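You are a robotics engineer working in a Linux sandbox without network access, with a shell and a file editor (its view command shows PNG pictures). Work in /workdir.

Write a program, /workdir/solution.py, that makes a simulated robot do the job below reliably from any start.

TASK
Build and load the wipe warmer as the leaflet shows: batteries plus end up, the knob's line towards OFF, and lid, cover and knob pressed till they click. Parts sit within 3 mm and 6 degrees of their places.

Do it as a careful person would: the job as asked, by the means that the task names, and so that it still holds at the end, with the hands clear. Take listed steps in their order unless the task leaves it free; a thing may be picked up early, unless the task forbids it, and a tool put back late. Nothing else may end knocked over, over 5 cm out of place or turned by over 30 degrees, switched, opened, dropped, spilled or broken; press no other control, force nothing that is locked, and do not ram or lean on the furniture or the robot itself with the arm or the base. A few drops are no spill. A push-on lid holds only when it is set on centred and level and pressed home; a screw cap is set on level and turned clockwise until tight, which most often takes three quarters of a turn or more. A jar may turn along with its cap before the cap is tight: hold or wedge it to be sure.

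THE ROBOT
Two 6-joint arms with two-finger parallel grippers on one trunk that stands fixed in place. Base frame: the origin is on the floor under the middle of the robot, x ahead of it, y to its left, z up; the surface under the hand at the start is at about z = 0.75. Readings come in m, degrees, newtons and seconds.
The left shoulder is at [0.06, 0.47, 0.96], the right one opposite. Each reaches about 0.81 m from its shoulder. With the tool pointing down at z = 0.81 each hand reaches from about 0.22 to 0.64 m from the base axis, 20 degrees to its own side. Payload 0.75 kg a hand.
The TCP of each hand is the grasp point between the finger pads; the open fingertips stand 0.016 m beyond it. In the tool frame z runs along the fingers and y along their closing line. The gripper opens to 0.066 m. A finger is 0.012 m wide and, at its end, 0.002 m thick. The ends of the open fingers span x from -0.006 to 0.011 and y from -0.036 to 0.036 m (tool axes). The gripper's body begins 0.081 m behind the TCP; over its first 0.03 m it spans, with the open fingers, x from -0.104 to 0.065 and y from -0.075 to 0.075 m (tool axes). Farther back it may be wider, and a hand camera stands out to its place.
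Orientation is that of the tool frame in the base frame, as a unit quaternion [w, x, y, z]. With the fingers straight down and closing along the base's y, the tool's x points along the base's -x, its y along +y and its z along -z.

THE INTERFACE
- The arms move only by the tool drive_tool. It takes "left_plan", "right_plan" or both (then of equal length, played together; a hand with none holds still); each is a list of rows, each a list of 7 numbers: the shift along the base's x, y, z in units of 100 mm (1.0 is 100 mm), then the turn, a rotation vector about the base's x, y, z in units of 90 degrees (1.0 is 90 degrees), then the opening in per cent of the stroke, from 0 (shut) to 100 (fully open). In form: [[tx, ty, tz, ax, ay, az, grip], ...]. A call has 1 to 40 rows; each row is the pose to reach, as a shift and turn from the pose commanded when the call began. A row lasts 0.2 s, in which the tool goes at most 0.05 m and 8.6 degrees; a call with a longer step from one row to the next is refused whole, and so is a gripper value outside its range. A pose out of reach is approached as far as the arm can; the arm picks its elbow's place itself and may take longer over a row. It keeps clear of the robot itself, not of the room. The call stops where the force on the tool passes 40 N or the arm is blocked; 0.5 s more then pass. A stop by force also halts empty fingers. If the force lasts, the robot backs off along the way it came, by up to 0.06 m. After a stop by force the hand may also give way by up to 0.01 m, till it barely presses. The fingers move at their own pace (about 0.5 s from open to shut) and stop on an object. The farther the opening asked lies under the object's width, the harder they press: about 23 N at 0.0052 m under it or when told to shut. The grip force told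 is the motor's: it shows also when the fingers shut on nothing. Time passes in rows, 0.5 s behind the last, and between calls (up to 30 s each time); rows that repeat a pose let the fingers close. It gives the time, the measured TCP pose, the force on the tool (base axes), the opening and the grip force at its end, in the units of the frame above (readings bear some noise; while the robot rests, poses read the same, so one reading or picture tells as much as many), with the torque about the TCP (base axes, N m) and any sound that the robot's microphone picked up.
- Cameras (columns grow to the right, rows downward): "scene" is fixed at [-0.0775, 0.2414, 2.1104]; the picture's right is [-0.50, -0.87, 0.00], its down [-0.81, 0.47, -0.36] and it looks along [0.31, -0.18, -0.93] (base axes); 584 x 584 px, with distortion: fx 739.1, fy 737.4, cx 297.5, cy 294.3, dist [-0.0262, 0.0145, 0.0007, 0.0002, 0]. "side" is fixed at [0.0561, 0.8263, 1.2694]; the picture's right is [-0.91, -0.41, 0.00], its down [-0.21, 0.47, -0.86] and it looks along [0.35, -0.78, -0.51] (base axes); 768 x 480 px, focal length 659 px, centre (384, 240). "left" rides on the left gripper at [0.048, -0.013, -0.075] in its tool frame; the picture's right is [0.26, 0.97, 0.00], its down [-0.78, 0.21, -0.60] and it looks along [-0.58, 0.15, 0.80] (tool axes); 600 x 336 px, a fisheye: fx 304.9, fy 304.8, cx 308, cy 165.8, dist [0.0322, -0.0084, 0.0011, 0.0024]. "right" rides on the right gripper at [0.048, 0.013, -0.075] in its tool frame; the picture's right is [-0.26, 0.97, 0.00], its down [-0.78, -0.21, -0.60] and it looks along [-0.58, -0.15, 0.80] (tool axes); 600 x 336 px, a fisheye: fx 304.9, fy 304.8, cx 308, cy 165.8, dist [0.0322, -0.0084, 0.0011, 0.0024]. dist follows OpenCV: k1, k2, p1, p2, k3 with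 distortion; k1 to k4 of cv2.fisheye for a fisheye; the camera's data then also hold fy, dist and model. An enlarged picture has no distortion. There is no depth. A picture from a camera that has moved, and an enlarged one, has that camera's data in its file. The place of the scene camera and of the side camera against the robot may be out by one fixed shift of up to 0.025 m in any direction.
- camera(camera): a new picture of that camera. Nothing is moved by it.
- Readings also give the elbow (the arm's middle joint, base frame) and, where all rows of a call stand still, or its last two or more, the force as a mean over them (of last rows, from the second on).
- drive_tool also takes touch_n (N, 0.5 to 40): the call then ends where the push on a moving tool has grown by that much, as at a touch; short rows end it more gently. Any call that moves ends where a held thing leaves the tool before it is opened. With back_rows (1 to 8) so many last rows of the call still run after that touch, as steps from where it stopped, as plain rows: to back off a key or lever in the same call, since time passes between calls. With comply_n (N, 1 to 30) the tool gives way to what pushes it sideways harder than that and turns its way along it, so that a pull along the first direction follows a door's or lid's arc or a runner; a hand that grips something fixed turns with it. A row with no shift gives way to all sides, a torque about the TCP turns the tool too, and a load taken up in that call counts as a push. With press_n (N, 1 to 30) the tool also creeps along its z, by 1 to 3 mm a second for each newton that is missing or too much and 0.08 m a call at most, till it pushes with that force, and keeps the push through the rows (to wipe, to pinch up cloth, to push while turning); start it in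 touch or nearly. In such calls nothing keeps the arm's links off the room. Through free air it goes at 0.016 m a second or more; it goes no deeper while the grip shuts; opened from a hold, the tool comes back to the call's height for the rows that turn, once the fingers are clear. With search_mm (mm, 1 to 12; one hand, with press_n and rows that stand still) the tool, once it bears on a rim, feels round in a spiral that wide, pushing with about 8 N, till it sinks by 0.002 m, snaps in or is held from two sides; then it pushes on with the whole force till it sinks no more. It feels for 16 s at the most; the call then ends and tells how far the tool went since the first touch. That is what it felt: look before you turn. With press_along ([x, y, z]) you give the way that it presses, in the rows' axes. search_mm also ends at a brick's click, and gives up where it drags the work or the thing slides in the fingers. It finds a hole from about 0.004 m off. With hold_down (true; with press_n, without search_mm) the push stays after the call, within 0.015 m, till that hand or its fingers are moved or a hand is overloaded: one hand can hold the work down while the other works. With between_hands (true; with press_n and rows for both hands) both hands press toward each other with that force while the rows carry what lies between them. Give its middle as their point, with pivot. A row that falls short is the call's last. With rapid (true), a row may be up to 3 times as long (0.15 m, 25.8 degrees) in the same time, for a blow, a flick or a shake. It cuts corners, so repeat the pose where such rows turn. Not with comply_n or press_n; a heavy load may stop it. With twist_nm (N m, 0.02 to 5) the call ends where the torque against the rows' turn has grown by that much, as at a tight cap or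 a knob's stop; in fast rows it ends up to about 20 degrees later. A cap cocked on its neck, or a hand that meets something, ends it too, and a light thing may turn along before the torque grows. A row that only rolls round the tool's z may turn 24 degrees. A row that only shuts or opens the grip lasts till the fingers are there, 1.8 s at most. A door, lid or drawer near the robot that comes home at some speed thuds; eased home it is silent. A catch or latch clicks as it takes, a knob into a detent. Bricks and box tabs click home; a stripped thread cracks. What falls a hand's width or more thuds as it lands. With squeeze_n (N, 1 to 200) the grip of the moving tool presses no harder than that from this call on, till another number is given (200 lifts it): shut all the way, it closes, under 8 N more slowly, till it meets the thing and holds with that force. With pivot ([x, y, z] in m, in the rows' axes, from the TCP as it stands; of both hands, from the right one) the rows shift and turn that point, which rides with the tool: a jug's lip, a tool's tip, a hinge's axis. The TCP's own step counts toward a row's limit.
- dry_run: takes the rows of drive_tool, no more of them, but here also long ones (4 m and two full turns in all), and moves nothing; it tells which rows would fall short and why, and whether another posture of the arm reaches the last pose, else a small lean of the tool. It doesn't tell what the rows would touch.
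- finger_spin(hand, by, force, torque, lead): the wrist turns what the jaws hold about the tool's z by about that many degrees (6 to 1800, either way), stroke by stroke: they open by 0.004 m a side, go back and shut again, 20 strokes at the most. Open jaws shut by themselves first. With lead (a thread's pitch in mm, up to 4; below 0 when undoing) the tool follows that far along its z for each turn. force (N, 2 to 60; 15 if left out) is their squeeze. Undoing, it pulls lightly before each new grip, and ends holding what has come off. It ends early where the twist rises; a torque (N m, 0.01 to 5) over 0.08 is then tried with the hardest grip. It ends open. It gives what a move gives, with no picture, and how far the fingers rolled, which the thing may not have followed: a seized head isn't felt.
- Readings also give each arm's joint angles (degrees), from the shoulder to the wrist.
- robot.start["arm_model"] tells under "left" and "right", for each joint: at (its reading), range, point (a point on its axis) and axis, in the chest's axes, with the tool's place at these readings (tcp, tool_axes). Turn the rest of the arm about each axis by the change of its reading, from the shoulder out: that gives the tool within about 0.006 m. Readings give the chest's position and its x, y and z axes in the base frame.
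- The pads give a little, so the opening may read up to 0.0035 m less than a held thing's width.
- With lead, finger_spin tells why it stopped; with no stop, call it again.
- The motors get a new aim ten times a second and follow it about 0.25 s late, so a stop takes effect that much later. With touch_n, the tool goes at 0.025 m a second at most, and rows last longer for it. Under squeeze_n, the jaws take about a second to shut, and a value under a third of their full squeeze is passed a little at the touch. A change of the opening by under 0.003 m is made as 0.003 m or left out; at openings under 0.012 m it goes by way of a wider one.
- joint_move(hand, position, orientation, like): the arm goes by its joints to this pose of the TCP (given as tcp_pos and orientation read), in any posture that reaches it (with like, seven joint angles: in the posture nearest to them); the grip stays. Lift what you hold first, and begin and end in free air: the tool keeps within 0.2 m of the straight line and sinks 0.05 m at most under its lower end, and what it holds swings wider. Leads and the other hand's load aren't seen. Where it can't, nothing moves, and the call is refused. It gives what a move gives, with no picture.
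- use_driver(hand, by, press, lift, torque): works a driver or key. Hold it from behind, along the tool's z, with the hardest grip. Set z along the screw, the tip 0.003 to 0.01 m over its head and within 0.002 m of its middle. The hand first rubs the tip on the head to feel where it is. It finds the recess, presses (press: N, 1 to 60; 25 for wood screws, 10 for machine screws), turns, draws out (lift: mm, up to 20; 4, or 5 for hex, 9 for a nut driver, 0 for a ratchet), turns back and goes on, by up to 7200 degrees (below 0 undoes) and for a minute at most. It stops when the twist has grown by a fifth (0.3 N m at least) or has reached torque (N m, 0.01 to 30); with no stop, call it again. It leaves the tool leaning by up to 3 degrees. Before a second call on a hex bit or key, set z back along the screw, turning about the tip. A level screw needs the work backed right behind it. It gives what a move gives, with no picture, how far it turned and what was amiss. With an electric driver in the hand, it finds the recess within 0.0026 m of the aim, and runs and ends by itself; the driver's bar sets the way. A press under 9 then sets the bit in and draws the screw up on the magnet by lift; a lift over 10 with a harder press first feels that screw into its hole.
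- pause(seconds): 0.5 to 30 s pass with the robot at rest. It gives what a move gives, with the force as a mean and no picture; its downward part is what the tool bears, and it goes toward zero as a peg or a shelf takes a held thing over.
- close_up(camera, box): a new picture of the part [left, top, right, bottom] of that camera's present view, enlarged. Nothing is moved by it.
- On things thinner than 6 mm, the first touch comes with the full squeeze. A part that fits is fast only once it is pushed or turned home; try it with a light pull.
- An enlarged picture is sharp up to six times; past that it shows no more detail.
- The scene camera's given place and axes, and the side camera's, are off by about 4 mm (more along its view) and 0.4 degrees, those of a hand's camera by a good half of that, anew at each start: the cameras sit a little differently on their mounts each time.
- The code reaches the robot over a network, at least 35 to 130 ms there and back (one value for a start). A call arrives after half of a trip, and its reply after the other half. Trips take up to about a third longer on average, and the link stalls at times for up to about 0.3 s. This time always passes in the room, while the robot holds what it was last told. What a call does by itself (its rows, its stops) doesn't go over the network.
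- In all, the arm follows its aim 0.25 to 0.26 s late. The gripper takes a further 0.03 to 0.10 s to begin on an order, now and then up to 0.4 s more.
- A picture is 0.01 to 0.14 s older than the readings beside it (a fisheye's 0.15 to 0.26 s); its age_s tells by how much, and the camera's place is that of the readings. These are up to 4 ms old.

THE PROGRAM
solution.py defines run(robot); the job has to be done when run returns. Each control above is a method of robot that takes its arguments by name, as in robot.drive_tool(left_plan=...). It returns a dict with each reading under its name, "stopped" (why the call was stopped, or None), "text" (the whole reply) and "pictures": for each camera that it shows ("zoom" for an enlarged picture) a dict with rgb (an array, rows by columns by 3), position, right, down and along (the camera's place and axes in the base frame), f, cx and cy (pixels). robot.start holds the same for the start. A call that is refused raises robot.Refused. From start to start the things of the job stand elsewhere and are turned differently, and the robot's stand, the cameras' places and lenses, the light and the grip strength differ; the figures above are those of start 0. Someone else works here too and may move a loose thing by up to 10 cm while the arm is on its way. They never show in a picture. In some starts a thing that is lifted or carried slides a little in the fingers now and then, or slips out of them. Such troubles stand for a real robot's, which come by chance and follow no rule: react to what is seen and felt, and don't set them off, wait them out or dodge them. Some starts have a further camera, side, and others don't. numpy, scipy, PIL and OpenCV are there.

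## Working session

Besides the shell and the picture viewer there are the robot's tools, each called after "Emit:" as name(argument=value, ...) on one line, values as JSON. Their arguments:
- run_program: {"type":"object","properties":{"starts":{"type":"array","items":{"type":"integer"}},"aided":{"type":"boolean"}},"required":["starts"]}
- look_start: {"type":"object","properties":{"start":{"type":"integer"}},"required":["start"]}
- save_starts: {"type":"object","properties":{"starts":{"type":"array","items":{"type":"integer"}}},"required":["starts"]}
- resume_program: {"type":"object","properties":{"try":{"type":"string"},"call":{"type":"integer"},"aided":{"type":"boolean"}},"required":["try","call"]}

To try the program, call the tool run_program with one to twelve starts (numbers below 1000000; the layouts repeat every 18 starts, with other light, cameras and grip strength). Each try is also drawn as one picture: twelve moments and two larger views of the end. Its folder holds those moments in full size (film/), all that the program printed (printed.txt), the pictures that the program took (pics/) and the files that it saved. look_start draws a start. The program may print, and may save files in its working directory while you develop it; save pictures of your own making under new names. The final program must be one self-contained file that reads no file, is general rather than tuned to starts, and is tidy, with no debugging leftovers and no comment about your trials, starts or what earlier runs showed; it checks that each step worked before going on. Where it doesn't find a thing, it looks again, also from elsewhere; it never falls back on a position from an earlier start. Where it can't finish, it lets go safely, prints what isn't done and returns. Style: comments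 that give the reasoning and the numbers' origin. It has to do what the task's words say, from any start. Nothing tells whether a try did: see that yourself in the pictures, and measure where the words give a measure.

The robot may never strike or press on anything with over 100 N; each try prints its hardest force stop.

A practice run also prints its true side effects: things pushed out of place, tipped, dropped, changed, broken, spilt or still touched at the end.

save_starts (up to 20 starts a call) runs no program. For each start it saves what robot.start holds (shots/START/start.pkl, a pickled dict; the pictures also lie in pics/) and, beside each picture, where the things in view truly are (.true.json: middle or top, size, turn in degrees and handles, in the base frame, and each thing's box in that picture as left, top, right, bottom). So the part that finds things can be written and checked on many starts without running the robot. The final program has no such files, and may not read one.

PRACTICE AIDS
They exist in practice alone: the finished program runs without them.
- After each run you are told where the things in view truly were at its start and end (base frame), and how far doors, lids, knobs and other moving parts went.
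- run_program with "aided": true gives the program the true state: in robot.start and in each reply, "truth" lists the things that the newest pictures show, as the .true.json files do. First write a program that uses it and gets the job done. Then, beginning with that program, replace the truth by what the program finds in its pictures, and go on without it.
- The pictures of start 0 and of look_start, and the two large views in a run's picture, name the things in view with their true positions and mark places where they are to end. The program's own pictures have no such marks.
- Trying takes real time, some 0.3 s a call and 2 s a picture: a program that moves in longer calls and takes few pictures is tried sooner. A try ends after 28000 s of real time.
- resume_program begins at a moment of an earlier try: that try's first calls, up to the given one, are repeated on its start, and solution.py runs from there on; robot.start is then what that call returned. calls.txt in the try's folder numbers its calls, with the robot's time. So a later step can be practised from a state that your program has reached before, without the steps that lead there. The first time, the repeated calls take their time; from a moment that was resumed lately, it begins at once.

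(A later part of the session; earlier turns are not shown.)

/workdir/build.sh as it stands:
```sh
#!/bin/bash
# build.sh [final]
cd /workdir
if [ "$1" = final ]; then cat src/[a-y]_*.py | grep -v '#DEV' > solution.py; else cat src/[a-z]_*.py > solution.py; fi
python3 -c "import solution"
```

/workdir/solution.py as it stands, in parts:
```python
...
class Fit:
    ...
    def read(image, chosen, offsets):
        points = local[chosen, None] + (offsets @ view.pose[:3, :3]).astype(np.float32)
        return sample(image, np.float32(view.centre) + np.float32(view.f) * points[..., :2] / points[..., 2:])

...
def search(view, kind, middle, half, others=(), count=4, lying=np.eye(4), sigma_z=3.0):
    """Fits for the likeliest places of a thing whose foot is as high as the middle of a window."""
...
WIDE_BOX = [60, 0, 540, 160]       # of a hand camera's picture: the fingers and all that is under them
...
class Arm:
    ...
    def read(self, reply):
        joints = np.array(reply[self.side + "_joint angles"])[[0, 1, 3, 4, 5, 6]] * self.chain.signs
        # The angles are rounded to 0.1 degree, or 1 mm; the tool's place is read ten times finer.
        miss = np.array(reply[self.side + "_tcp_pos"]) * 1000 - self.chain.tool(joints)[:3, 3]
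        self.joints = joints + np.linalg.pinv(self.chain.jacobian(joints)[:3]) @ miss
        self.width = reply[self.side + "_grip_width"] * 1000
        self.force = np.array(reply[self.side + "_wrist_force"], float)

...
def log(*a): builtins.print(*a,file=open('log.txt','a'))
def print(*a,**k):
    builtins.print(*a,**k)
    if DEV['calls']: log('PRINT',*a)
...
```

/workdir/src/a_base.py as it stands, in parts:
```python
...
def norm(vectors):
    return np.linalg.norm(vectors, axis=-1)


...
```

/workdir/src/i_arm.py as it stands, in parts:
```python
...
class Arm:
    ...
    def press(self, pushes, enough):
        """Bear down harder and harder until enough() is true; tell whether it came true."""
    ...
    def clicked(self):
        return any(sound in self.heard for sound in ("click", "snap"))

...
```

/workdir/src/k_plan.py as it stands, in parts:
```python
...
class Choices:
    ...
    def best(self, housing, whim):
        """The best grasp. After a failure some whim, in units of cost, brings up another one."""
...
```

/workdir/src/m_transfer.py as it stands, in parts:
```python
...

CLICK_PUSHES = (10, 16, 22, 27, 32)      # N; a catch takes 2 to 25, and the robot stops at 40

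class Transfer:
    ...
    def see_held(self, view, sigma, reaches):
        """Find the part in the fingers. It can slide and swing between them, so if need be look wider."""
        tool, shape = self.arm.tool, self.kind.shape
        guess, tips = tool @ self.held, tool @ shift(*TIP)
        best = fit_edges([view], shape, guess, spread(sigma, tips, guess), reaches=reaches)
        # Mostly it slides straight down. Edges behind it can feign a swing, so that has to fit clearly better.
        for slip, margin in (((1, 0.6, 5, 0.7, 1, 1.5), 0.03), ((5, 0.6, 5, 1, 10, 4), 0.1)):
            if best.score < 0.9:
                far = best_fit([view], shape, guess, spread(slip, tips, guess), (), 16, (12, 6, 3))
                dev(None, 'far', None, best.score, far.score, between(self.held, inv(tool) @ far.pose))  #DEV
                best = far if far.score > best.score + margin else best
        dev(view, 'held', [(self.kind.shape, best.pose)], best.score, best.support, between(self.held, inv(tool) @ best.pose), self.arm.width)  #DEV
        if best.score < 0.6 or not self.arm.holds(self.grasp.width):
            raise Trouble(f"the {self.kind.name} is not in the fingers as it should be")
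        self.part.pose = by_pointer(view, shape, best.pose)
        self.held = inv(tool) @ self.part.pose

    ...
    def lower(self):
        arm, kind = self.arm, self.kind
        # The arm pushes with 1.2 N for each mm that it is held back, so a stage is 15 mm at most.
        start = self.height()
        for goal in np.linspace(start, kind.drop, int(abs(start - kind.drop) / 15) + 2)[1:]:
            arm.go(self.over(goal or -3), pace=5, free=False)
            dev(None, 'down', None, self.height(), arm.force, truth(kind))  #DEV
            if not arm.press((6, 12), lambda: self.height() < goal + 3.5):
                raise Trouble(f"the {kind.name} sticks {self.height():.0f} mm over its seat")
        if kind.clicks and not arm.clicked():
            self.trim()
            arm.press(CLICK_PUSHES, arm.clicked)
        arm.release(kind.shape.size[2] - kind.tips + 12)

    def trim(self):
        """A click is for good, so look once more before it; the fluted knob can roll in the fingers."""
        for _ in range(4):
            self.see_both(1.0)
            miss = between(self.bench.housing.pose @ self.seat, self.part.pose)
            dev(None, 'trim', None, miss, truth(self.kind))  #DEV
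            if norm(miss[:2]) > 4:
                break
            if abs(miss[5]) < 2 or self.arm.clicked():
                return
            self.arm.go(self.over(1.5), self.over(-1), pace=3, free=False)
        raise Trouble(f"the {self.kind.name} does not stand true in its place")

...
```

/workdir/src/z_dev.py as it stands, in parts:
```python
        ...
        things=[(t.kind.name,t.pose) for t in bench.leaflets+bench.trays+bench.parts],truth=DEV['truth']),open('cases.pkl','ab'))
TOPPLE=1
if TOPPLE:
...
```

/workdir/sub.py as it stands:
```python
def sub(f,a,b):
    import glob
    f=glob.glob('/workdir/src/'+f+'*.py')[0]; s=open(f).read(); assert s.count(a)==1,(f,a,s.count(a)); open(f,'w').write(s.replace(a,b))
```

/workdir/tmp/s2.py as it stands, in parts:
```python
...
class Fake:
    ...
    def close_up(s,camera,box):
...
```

```bash
cd /workdir && grep -v -E "hunt$" runs/020_start99/log.txt | sed 's/array//g' | cut -c1-190 | tail -32; for r in 98 100 101; do echo "#### $r"; grep -E "== |PRINT|loose| part " runs/020_start$r/log.txt | sed 's/array//g' | cut -c1-150 | sed -n '/injected/,$p' | head -22; done
```

```text
c346 659s far 0.85 0.77 [-0.6 0.4 1.5 0.9 -0. 4.9]
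c346 659s far 0.85 0.91 [-0.3 0.1 2. 0.2 5.5 9.6]
c346 659s v120 held 0.85 77.28 [-0.3 0.2 0.9 0.7 -0.2 9.5] 26.70
c346 659s v121 hous 0.98 221.72 [-0.5 0.9 0.6 -0.5 -0.1 0.5]
c348 661s far 0.87 0.87 [-0.2 -0.1 0.4 0.1 -0.1 0.2]
c348 661s far 0.87 0.94 [-0.1 -0.3 1.3 -0.4 5.8 0.5]
c348 661s v122 held 0.87 80.56 [-0.1 -0.1 0.1 0. -0.1 0.3] 26.70
c348 661s v123 hous 0.98 214.81 [-0.1 -0.5 0.1 0.1 0. 0. ]
c354 670s hop 0 [-0.3 0.5 -0.8] [-0.4 -1.3 6.1] T[ 73.6 -35.5 73. -1. 5. ]
c357 676s hop 1 [-0.3 0.6 -0.8] [0.4 0. 9.5] T[ 73.6 -35.5 73. -1. 5. ]
c362 684s hop 2 [-0.1 0.6 -1.1] [ 2.9 2.5 10.8] T[ 73.6 -35.5 72. -1. 6. ]
c364 685s far 0.86 0.86 [-0. -0.1 0.2 0.1 0.4 0.5]
c364 685s far 0.86 0.93 [ 0.2 -0.1 0.9 -0.4 6.7 0.5]
c364 685s v124 held 0.86 78.97 [-0. -0. 0.1 0. 0.4 0.7] 26.70
c364 685s v125 hous 0.98 208.07 [ 0.2 -0.2 -0.1 0. 0. -0.1]
c367 691s hop 3 [-0.1 0.6 -1.6] [-0.8 -0.9 7.1] T[ 74.6 -35.8 72. -1. 6. ]
c372 699s hop 4 [-0.5 1.2 -0.8] [-1.6 -4.6 8.7] T[ 73.6 -35.5 73. -1. 6. ]
c376 706s hop 5 [-0. 0.1 -5.2] [0.3 0.4 1.6] T[ 74.6 -35.8 68. -1. 6. ]
c377 707s down 2.21 [-3.8 -6.7 8.1] T[ 74.3 -36.8 64. -2. 5. ]
c378 707s far 0.80 0.90 [-0.2 -0.1 0.2 -0.1 3.2 0.5]
c378 707s v126 held 0.90 81.97 [-0.2 -0.1 0.2 -0.1 3.2 0.5] 26.70
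c378 707s v127 hous 0.95 193.10 [-0.1 0.2 -0.1 0.2 -0. 0.1]
c378 707s trim [ 0.3 -0.1 2.1 -1.3 2.7 -1.4] T[ 74.3 -36.8 64. -2. 5. ]
c379 709s push 10 [ 0.1 -2.4 8.3] 26.70
c380 711s push 16 [-0.7 -1.9 14.7] 26.70
c381 712s push 22 [ 0.1 1.3 18.9] 26.70
   !! 382 ['heard: snap']
c382 714s push 27 [ 2. 3.8 21.2] 26.70
c388 721s v128 hous 0.92 336.33 [ 0.2 0.2 0.1 -0. 0.1 -0.1]
c388 721s v129 sits 0.94 69.39 [-0.2 -0.1 1.2 -0.1 -0.2 -4.6] T[ 74.3 -36.8 64. -5. 0. ]
PRINT The wipe warmer is built and loaded.
real 912.8012878894806
#### 98
PRINT Battery, attempt 1: injected drop
c109 170s loose [(([ 365., -102., 779.]), -80.0, 0), (([470., -88., 767.]), -179.0, 90)]
c121 210s == right right 8.73 100.00 [ 518.3 -152.7 765.3] 90.00
c123 236s v047 part 0.93 113.91 [ 0.4 -2.2 -0.1 -1.3 -0. -0.8]
c127 242s v048 part 0.80 125.64 [-0.4 -0.6 -0. 0.1 0. 0.1]
c138 267s == right right 3.94 50.00 [ 523.7 -135. 752.3] 0.00
c140 276s v050 part 0.91 92.80 [-3.4 -1.3 6.3 2.8 1.6 0.2]
c142 279s v051 part 0.81 128.68 [ 1.6 -0.3 3.3 -1.7 -1. -0.6]
PRINT Battery, attempt 2: the battery is not between the fingers
c147 288s loose [(([ 365., -102., 779.]), -80.0, 0), (([ 531., -173., 777.]), 30.0, 90)]
c153 308s == right right 3.59 40.00 [ 568. -126.9 752.3] 0.00
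c155 331s v056 part 0.91 93.54 [-4.3 -1.2 5.6 3. 1.7 2.9]
c157 334s v057 part 0.95 151.81 [-0.4 -0.6 0.9 0.2 0.1 -0.2]
c168 358s ===== battery right 0.55 0.00 26
c170 363s v059 part 0.94 95.42 [ 0.1 -0.2 0.2 -0.2 -0.1 0. ]
c172 366s v060 part 0.80 115.22 [ 0.1 -0. 0.1 0.4 -0.2 -0. ]
c191 397s ===== battery right 1.29 10.00 26
c193 401s v067 part 0.27 29.80 [-6.4 11.8 0.9 -0. 0.4 0. ]
PRINT Battery, attempt 1: the battery is not where it was expected
c198 408s loose [(([335., 25., 803.]), -72.0, 0), (([623., -26., 763.]), 11.0, 90)]
PRINT Battery, attempt 2: neither arm can stand the battery up
c243 583s loose [(([335., 25., 803.]), -72.0, 0), (([623., -26., 763.]), 11.0, 90)]
#### 100
PRINT Battery, attempt 1: injected drop
c72 132s loose [(([383., -79., 776.]), 119.0, 118), (([ 493., -137., 767.]), 2.0, 90)]
c111 251s == right right 5.69 70.00 [ 616. -265.8 753.3] 0.00
c113 277s v042 part 0.91 83.47 [-1.3 -0.5 0.6 -0.3 -0. -0.6]
c115 280s v043 part 0.94 120.99 [-0.1 -0.4 -1.5 0.2 0. -0.2]
c124 299s ===== battery right 0.77 5.00 26
c126 305s v045 part 0.37 35.15 [ 3. -4.7 -1.4 -1.4 -0.3 -0. ]
PRINT Battery, attempt 2: the battery is not where it was expected
c131 312s loose [(([383., -79., 776.]), 120.0, 118), (([ 626., -230., 767.]), -59.0, 90)]
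c170 434s == right right 9.00 110.00 [ 578.4 -254.2 766.3] 90.00
c172 460s v062 part 0.85 105.06 [-0.4 -1.2 -2.8 0.5 -1. 1.7]
c176 466s v063 part 0.81 122.11 [ 0.2 -0.4 -0.7 0. -0. 0.4]
c187 489s == right right 3.88 50.00 [ 527.1 -278.6 753.3] 0.00
c190 504s v065 part 0.85 125.45 [ 1.9 1.5 -0.8 7.1 4.2 1.2]
c193 509s v066 part 0.87 119.83 [-0.5 0.6 1.3 1.5 0.9 -0.8]
c202 527s ===== battery right 0.51 0.00 26
c204 534s v068 part 0.94 94.61 [-0.2 -1.2 -0.8 0. -0.6 0. ]
c206 536s v069 part 0.89 106.94 [-0.1 -0. -0.7 -0.1 -0.3 -0. ]
c228 573s loose [(([383., -79., 776.]), 122.0, 118), (([367., -2., 803.]), 26.0, 0)]
PRINT Battery, attempt 1: no battery was found
c258 653s loose [(([383., -79., 776.]), 122.0, 118), (([367., -2., 803.]), 26.0, 0)]
PRINT Battery, attempt 2: no battery was found
#### 101
PRINT Battery, attempt 1: injected drop
c38 87s loose [(([ 290., -225., 779.]), -102.0, 0), (([ 381., -265., 767.]), 125.0, 90)]
c50 125s == right right 3.90 50.00 [ 429.5 -276.2 752.5] 0.00
c52 145s v020 part 0.82 76.69 [-0.6 -0.4 0.4 -1.5 2.1 -0.3]
c56 151s v021 part 0.81 119.09 [-0.2 0. -0.2 0. -0. -0. ]
c67 173s ===== battery right 0.32 0.00 26
c69 180s v023 part 0.92 92.18 [ 0.1 -0.4 -0.7 0.1 0.6 -0. ]
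c71 183s v024 part 0.89 125.82 [ 0. -0.4 -0.4 0.1 0.7 -0.1]
c90 213s ===== battery right 0.39 0.00 26
c92 216s v031 part 0.71 70.76 [ 1.5 4.2 7.8 0.4 -3.8 -0. ]
c94 219s v032 part 0.85 122.97 [ 0.5 -2.1 3.8 -1.3 -2.6 -1.8]
PRINT Battery, attempt 1: injected drop
c104 233s loose [(([ 431., -101., 803.]), -85.0, 0), (([ 439., -231., 776.]), -103.0, 90)]
c110 252s == right right 4.18 50.00 [ 429.6 -276. 752.5] 0.00
c112 278s v037 part 0.95 136.16 [ 0.6 -0.6 -2.1 -0.1 -0.3 -0.2]
c114 281s v038 part 0.92 123.53 [ 0.2 -0.2 0.6 -0. -0. -0. ]
c124 302s ===== battery right 0.39 0.00 26
c126 308s v040 part 0.85 84.64 [ 2. -0.4 9. 0.8 -5.9 -0. ]
c128 311s v041 part 0.97 138.38 [-0.3 -0.5 3.1 -0.1 -1. -0.4]
c149 343s ===== battery cover right 0.34 0.00 43
c151 347s v048 part 0.97 102.40 [-1.7 1.4 1. -0.1 -1.1 -0.6]
c155 352s v049 part 0.09 10.31 [-0. 0.7 -0.4 -0. -0.1 -2.5]
```

```bash
cd /workdir; for d in runs/01[4-8]_* runs/020_*; do [ -f $d/log.txt ] && awk -v d=${d:5} '/===== knob/{s=$5" lean"$7; p=""; h=0; t=""} s&&/ hop /{h++} s&&/ trim /{sub(/.*trim/,""); t=t $0} s&&/ push /{p=$4} s&&/ sits /{sub(/.*sits [0-9.]+ [0-9.]+/,""); print d,s,"hops",h,"push",p,t,"->",$0}' $d/log.txt; done | cut -c1-230
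```

```text
014_start56 right lean0.00 hops 2 push 22  ->  [-0.8 -0. 0.9 -0.3 -0.4 -2.7] T[ 75. -36.1 64. -1. 0. ]
014_start62 right lean5.00 hops 1 push 22  ->  [-0.7 0.1 1.3 0.1 -0. -2.9] T[ 74.8 -36.5 64. -1. 0. ]
014_start63 right lean0.00 hops 1 push 27  ->  [-0.1 -0.4 1.8 -0. -0.3 -0.1] T[ 74.9 -35.8 64. 0. 0. ]
014_start68 right lean0.00 hops 3 push 22  ->  [-0.1 0. 1.4 -0.2 -0. 1.9] T[ 75.7 -35.8 64. -1. 0. ]
015_start73 right lean0.00 hops 1 push 22  ->  [-0.1 0.4 1.6 -0. 0.2 -1.2] T[ 75.5 -36.6 64. -2. 0. ]
015_start78 right lean0.00 hops 1 push 22  ->  [-0.1 0.2 1.6 -0.4 -0.1 -2. ] T[ 75.2 -36.3 64. -6. 0. ]
015_start82 right lean5.00 hops 1 push 22  ->  [-0.7 -0.3 1.3 0.2 -0.1 -2.7] T[ 74.6 -36.7 64. -1. 0. ]
015_start83 right lean0.00 hops 1 push 22  ->  [ 0.2 -0. 0.9 0.1 0.1 1.3] T[ 74.4 -35.3 64. 0. 0. ]
015_start85 right lean0.00 hops 1 push 22  ->  [-0.1 0. 1.1 -0.2 -0.1 -0.8] T[ 74.8 -36.9 64. -4. 0. ]
015_start89 right lean0.00 hops 6 push 22  ->  [-0.6 -0.1 1.7 -0.3 -0.2 2.6] T[ 75.1 -36.4 64. 0. 0. ]
017_start107 right lean0.00 hops 1 push 22  [ 0.4 -0.2 1.9 0. -0.1 0.2] T[ 75.3 -35.4 65. 0. 1. ] ->  [ 0.1 -0.2 1.3 -0.1 0.1 0.1] T[ 75.3 -35.4 64. 0. 0. ]
018_start108 right lean0.00 hops 1 push 22  [ 0.3 0.1 2.1 0.2 -0.2 -0.1] ->  [ 0. -0.1 1.5 -0.2 -0.1 -0.1]
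018_start109 right lean10.00 hops 1 push 16  [ 0.7 -0.2 2.2 0.5 -0.6 -0.3] ->  [-1. -0.4 1.9 -0.1 -0.1 -0.5]
018_start110 right lean10.00 hops 1 push 22  [-0.3 0.3 2.7 -0.1 -0. 0.3] ->  [-1. -0.8 1.4 -0.5 0.1 1.1]
018_start111 right lean15.00 hops 1 push 22  [-0.2 0.5 2. 0.4 -0.1 0.2] ->  [ 0.5 -0.3 3.6 0.2 0.2 -0.2]
018_start112 right lean0.00 hops 1 push 22  [ 0.3 0. 2.3 -0.1 0.1 0.2] ->  [ 0.2 -0.1 1.3 -0.1 0.1 0.8]
018_start113 right lean0.00 hops 2 push 27  [ 0.1 -0.2 2.2 -0.2 -0.1 -0.5] ->  [-0.3 -0.4 1.4 -0.1 0.2 -0.1]
018_start114 right lean0.00 hops 6 push 32  [ 0.3 -0.1 1.9 -0.7 0.9 0.2] ->  [ 0.1 -0.3 1. -0.2 0. -0.9]
018_start115 right lean5.00 hops 1 push 16  [ 0.1 -0.1 2.4 0.2 -0.2 -0.2] ->  [-0.1 -0.2 1.5 -0.3 -0.1 0.5]
020_start101 right lean0.00 hops 1 push 16  [-0.1 -0.2 2.2 -0.1 0.2 -0.1] T[ 74.6 -36.8 65. -1. 2. ] ->  [-0.7 -0.7 1.1 0.2 -0.3 -0.6] T[ 74.6 -36.8 64. -1. 0. ]
020_start99 right lean0.00 hops 6 push 27  [ 0.3 -0.1 2.1 -1.3 2.7 -1.4] T[ 74.3 -36.8 64. -2. 5. ] ->  [-0.2 -0.1 1.2 -0.1 -0.2 -4.6] T[ 74.3 -36.8 64. -5. 0. ]
```

```bash
cd /workdir && sed -n '/===== knob/,$p' runs/018_start114/log.txt | grep -E "hop|push|held|down" | cut -c1-120; python3 - <<'E'
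import glob,re
# swing fits: gain, swing angle, later true tilt (when aided)
for d in sorted(glob.glob('runs/01[5-8]_*')+glob.glob('runs/020_*')):
    L=open(d+'/log.txt').read().splitlines(); kind=''
    for i,l in enumerate(L):
        if '=====' in l: kind=' '.join(l.split()[3:5])
        if ' far ' in l and ' far ' in L[i-1]:
            a,b=map(float,l.split()[3:5]); v=[float(x) for x in re.search(r'\[(.*)\]',l)[1].split()]
            if b-a>=0.035:
                t=[x for x in L[i:i+12] if ' hop ' in x]
                print(d[5:],kind,a,b,v,t[0][t[0].find('T['):] if t and 'T[' in t[0] else '')
E
cat >> solution.py <<'E'

def run(robot):
    def show(r): builtins.print(r['stopped'],r['right_wrist_torque'],r['right_joint angles'][-1],[(t['name'],t['yaw']) for t in robot.close_up(camera='right',box=WIDE_BOX)['truth'] if t['name'] in('heat knob','warmer housing')])
    show(robot.drive_tool(right_plan=[[0,0,0.06*k,0,0,0,0] for k in (1,2,3)]))
    for _ in range(4): show(robot.drive_tool(right_plan=[[0,0,0,0,0,k/90,0] for k in (1,2,3)]))
E
```

```text
c318 601s v114 held 0.91 81.94 [-0.3 -0.1 -0.1 -0.1 0.3 0.1] 27.00
c320 604s v116 held 0.92 83.31 [-0. -0. 0.1 -0. -0. 0.4] 27.00
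c323 609s hop 0 [-0.2 0.3 -1.7] [-1.4 -2.4 10.2]
c326 614s hop 1 [ 0.2 0.3 -1.6] [-1.4 -2.6 9.3]
c329 620s hop 2 [ 0.4 0.1 -2.3] [-0.7 -1.9 11. ]
c331 621s v118 held 0.91 81.91 [-0. 0. -0.2 0.1 -0. 0.6] 27.00
c334 627s hop 3 [ 0.4 1.3 -1.6] [-0.9 -2. 8.1]
c337 632s hop 4 [-0.9 0.9 -1.5] [-1.1 -2.4 15.1]
c341 639s hop 5 [ 1. 0.3 -5.2] [0.7 0.8 1.8]
c342 640s down 1.12 [-1.1 -3.7 9.7]
c343 640s v120 held 0.93 83.04 [ 0.2 0.1 -0.6 0.3 0.9 0.3] 27.00
c344 642s push 10 [ 1.1 0.7 10. ] 27.00
c345 644s push 16 [ 0.5 1.8 16.2] 27.00
c346 646s push 22 [ 1.2 -0.1 20.2] 27.00
c347 647s push 27 [ 1.8 1.8 20.4] 27.00
c348 649s push 32 [ 1.5 -1. 29.3] 27.00
016_start107 battery cover 0.69 0.95 [3.2, -0.6, -3.0, -0.3, -7.5, 0.5] T[ 71.7 22.7 78. -180. 179. ]
016_start107 battery cover 0.87 0.91 [-1.9, -0.0, -2.8, 0.3, -4.2, 0.3] T[ 74.2 20.2 78. -179. 179. ]
017_start107 wipe stack 0.85 0.92 [-0.6, -0.1, -0.2, 0.5, 2.2, -0.4] T[-74.3 1.5 46. 0. 3. ]
017_start107 wipe stack 0.84 0.91 [-0.2, -0.2, -0.2, 0.2, 1.9, -0.2] T[-74.3 1.5 46. 0. 3. ]
017_start107 battery right 0.83 0.89 [3.9, 0.0, -0.1, -0.3, 5.7, 0.7] T[74.6 4.6 64. -4. 1. ]
018_start108 lid right 0.82 0.9 [-1.0, 0.2, 0.5, 0.1, 0.4, -0.0] 
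018_start109 battery right 0.75 0.82 [-0.2, -0.7, -0.8, 0.8, -1.0, -1.1] 
018_start111 knob right 0.84 0.88 [1.9, -0.1, -0.1, -0.0, 5.2, 1.6] 
018_start112 lid right 0.8 0.91 [-0.8, -0.0, -0.0, -0.0, 0.6, 0.0] 
018_start112 battery right 0.82 0.88 [-0.0, -1.0, -1.0, 1.6, -0.3, -1.8] 
018_start113 battery right 0.75 0.82 [-0.1, 0.3, -1.6, -0.4, -1.1, -0.0] 
018_start113 battery right 0.75 0.81 [0.3, 0.1, -0.9, 0.1, -1.6, -0.0] 
018_start114 battery right 0.8 0.84 [-0.1, -0.3, -1.4, 0.5, -0.4, 0.1] 
018_start114 battery right 0.84 0.9 [0.9, 0.9, 1.2, -1.4, 2.6, 0.4] 
018_start115 press plate 0.8 0.84 [2.1, 0.0, -1.3, -0.1, -2.8, 0.2] 
018_start115 lid right 0.88 0.92 [-1.1, 0.3, 0.3, -0.1, 0.2, -0.2] 
018_start116 press plate 0.81 0.86 [1.5, -0.3, 1.5, -0.8, 7.1, -0.5] 
018_start116 press plate 0.8 0.84 [1.7, 0.1, -0.9, 0.3, -2.3, 0.3] 
020_start101 battery right 0.81 0.85 [0.3, 0.0, -1.7, 0.3, -1.4, 0.1] T[75.4 5.8 57. 30. 1. ]
020_start101 battery right 0.78 0.82 [5.0, 1.5, -2.2, -1.5, 5.1, 1.1] T[74.5 5.3 28. 37. 0. ] [ 74.8 35. 57. -132. 2. ]
020_start98 battery right 0.86 0.9 [2.3, 0.7, -0.6, -0.6, 2.6, -0.1] T[ 76.3 5.7 57. 107. 1. ]
020_start99 knob right 0.85 0.91 [-0.3, 0.1, 2.0, 0.2, 5.5, 9.6] T[ 73.6 -35.5 73. -1. 5. ]
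020_start99 knob right 0.87 0.94 [-0.1, -0.3, 1.3, -0.4, 5.8, 0.5] T[ 73.6 -35.5 73. -1. 5. ]
020_start99 knob right 0.86 0.93 [0.2, -0.1, 0.9, -0.4, 6.7, 0.5] T[ 74.6 -35.8 72. -1. 6. ]
```

Emit:
resume_program(try="020_start99", call=382, aided=true)

```text
start 99: the program ran to its end; ended at 721 s after 10 calls; force stops 0; side effects: warmer knob is still touched; picture: runs/021_start99/film.png
truly, at the start (base frame, m): warmer housing middle [0.385, 0.075, 0.788], turned 48.0 degrees; heater plate middle [0.271, 0.429, 0.767], turned -78.0 degrees; twin tub middle [0.408, 0.459, 0.776], turned -78.0 degrees; wipe stack middle [0.299, 0.3, 0.769], turned -78.0 degrees; press plate middle [0.427, -0.326, 0.761], turned -79.0 degrees; wipe stack middle [0.436, 0.33, 0.769], turned -78.0 degrees; press plate middle [0.564, -0.298, 0.761], turned -79.0 degrees; battery middle [0.356, -0.148, 0.779], turned -79.0 degrees; battery middle [0.42, -0.135, 0.779], turned -79.0 degrees; warmer lid middle [0.54, -0.165, 0.77], turned -79.0 degrees; battery cover middle [0.397, -0.203, 0.764], turned -79.0 degrees; heat knob middle [0.41, -0.265, 0.763], turned -79.0 degrees; parts tray middle [0.478, -0.226, 0.757], turned -79.0 degrees; parts tray middle [0.35, 0.395, 0.757], turned -78.0 degrees; wipe warmer leaflet middle [0.673, 0.154, 0.883], turned -78.0 degrees
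truly, at the end (base frame, m): warmer housing middle [0.354, 0.046, 0.788], turned -71.0 degrees; heater plate middle [0.271, 0.429, 0.767], turned -78.0 degrees; twin tub middle [0.408, 0.459, 0.776], turned -78.0 degrees; wipe stack middle [0.299, 0.3, 0.769], turned -78.0 degrees; press plate middle [0.427, -0.325, 0.761], turned -79.0 degrees; wipe stack middle [0.436, 0.33, 0.769], turned -78.0 degrees; press plate middle [0.564, -0.298, 0.761], turned -79.0 degrees; battery middle [0.411, -0.014, 0.803], turned -78.0 degrees; battery middle [0.382, -0.023, 0.803], turned -65.0 degrees; warmer lid middle [0.54, -0.164, 0.77], turned -79.0 degrees; battery cover middle [0.397, -0.019, 0.824], turned -72.0 degrees; heat knob middle [0.344, -0.037, 0.823], turned -76.0 degrees; parts tray middle [0.479, -0.225, 0.757], turned -79.0 degrees; wipe warmer leaflet middle [0.673, 0.154, 0.883], turned -78.0 degrees; wet wipe middle [0.753, -0.122, 0.759], its own corners [[0.761, -0.101, 0.756], [0.79, -0.071, 0.753], [0.714, -0.177, 0.772], [0.725, -0.187, 0.75]], 27% lying open; parts tray middle [0.35, 0.395, 0.757], turned -78.0 degrees
truly, parts that move: yellow bottle lid turns from 0 (shut) to 150 (open) degrees: -0 at the start, -0 to -0 on the way, -0 at the end; navy bottle lid turns from 0 (shut) to 150 (open) degrees: -0 at the start, -0 to -0 on the way, -0 at the end
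None [0.4, -0.11, -0.04] 29.0 [('warmer housing', -73.0), ('heat knob', -77.0)]
None [0.2, -0.16, -0.34] 27.0 [('warmer housing', -73.0), ('heat knob', -77.0)]
None [0.22, -0.05, -0.44] 24.4 [('warmer housing', -71.0), ('heat knob', -76.0)]
None [0.15, -0.04, -0.41] 21.7 [('warmer housing', -71.0), ('heat knob', -76.0)]
None [0.15, -0.08, -0.38] 18.6 [('warmer housing', -71.0), ('heat knob', -76.0)]
```

```bash
cd /workdir && python3 - <<'E'
import glob,re,numpy as np
R={}
for d in sorted(glob.glob('runs/01[5-8]_*')+glob.glob('runs/020_*')):
    for l in open(d+'/log.txt'):
        if '=====' in l: kind=l.split()[3]
        if ' trim ' in l: R.setdefault(kind,[]).append([float(x) for x in re.search(r'\[(.*?)\]',l)[1].split()])
for k,v in R.items(): print(k,len(v),np.abs(v).max(0))
from sub import sub
sub('m_','''        for slip, margin in (((1, 0.6, 5, 0.7, 1, 1.5), 0.03), ((5, 0.6, 5, 1, 10, 4), 0.1)):''','''        for slip, gain in (((1, 0.6, 5, 0.7, 1, 1.5), 0.2), ((5, 0.6, 5, 1, 10, 4), 0.38)):''')
sub('m_','far.score > best.score + margin else','far.score - best.score > gain * min(1 - best.score, 0.25) else')
sub('m_','''        if kind.clicks and not arm.clicked():
            self.trim()
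            arm.press(CLICK_PUSHES, arm.clicked)
''','''        for push in CLICK_PUSHES if kind.clicks else ():
            if not arm.clicked() and (push == CLICK_PUSHES[0] or kind.shape.pointer):
                self.trim()
            arm.press([push], arm.clicked)
''')
sub('m_','''        """A click is for good, so look once more before it; the fluted knob can roll in the fingers."""
        for _ in range(4):''','''        """A click is for good, so look once more before it; the fluted knob can roll in the fingers at any push."""
        for degrees in (2, 2.5, 3, 4):''')
sub('m_','if abs(miss[5]) < 2 or','if norm(miss[3:] * (0.7, 0.7, 1)) < degrees or')
sub('m_','CLICK_PUSHES = (10, 16, 22, 27, 32)      #','CLICK_PUSHES = (10, 16, 22, 27, 32, 36)  #')
sub('z_','TOPPLE=1','TOPPLE=0')
E
./build.sh
```

```text
lid 13 [0.8 1.1 1.9 0.5 0.3 0.4]
battery 11 [0.6 0.5 3.2 0.3 0.6 0.1]
knob 11 [0.7 0.5 2.7 1.3 2.7 1.4]
```

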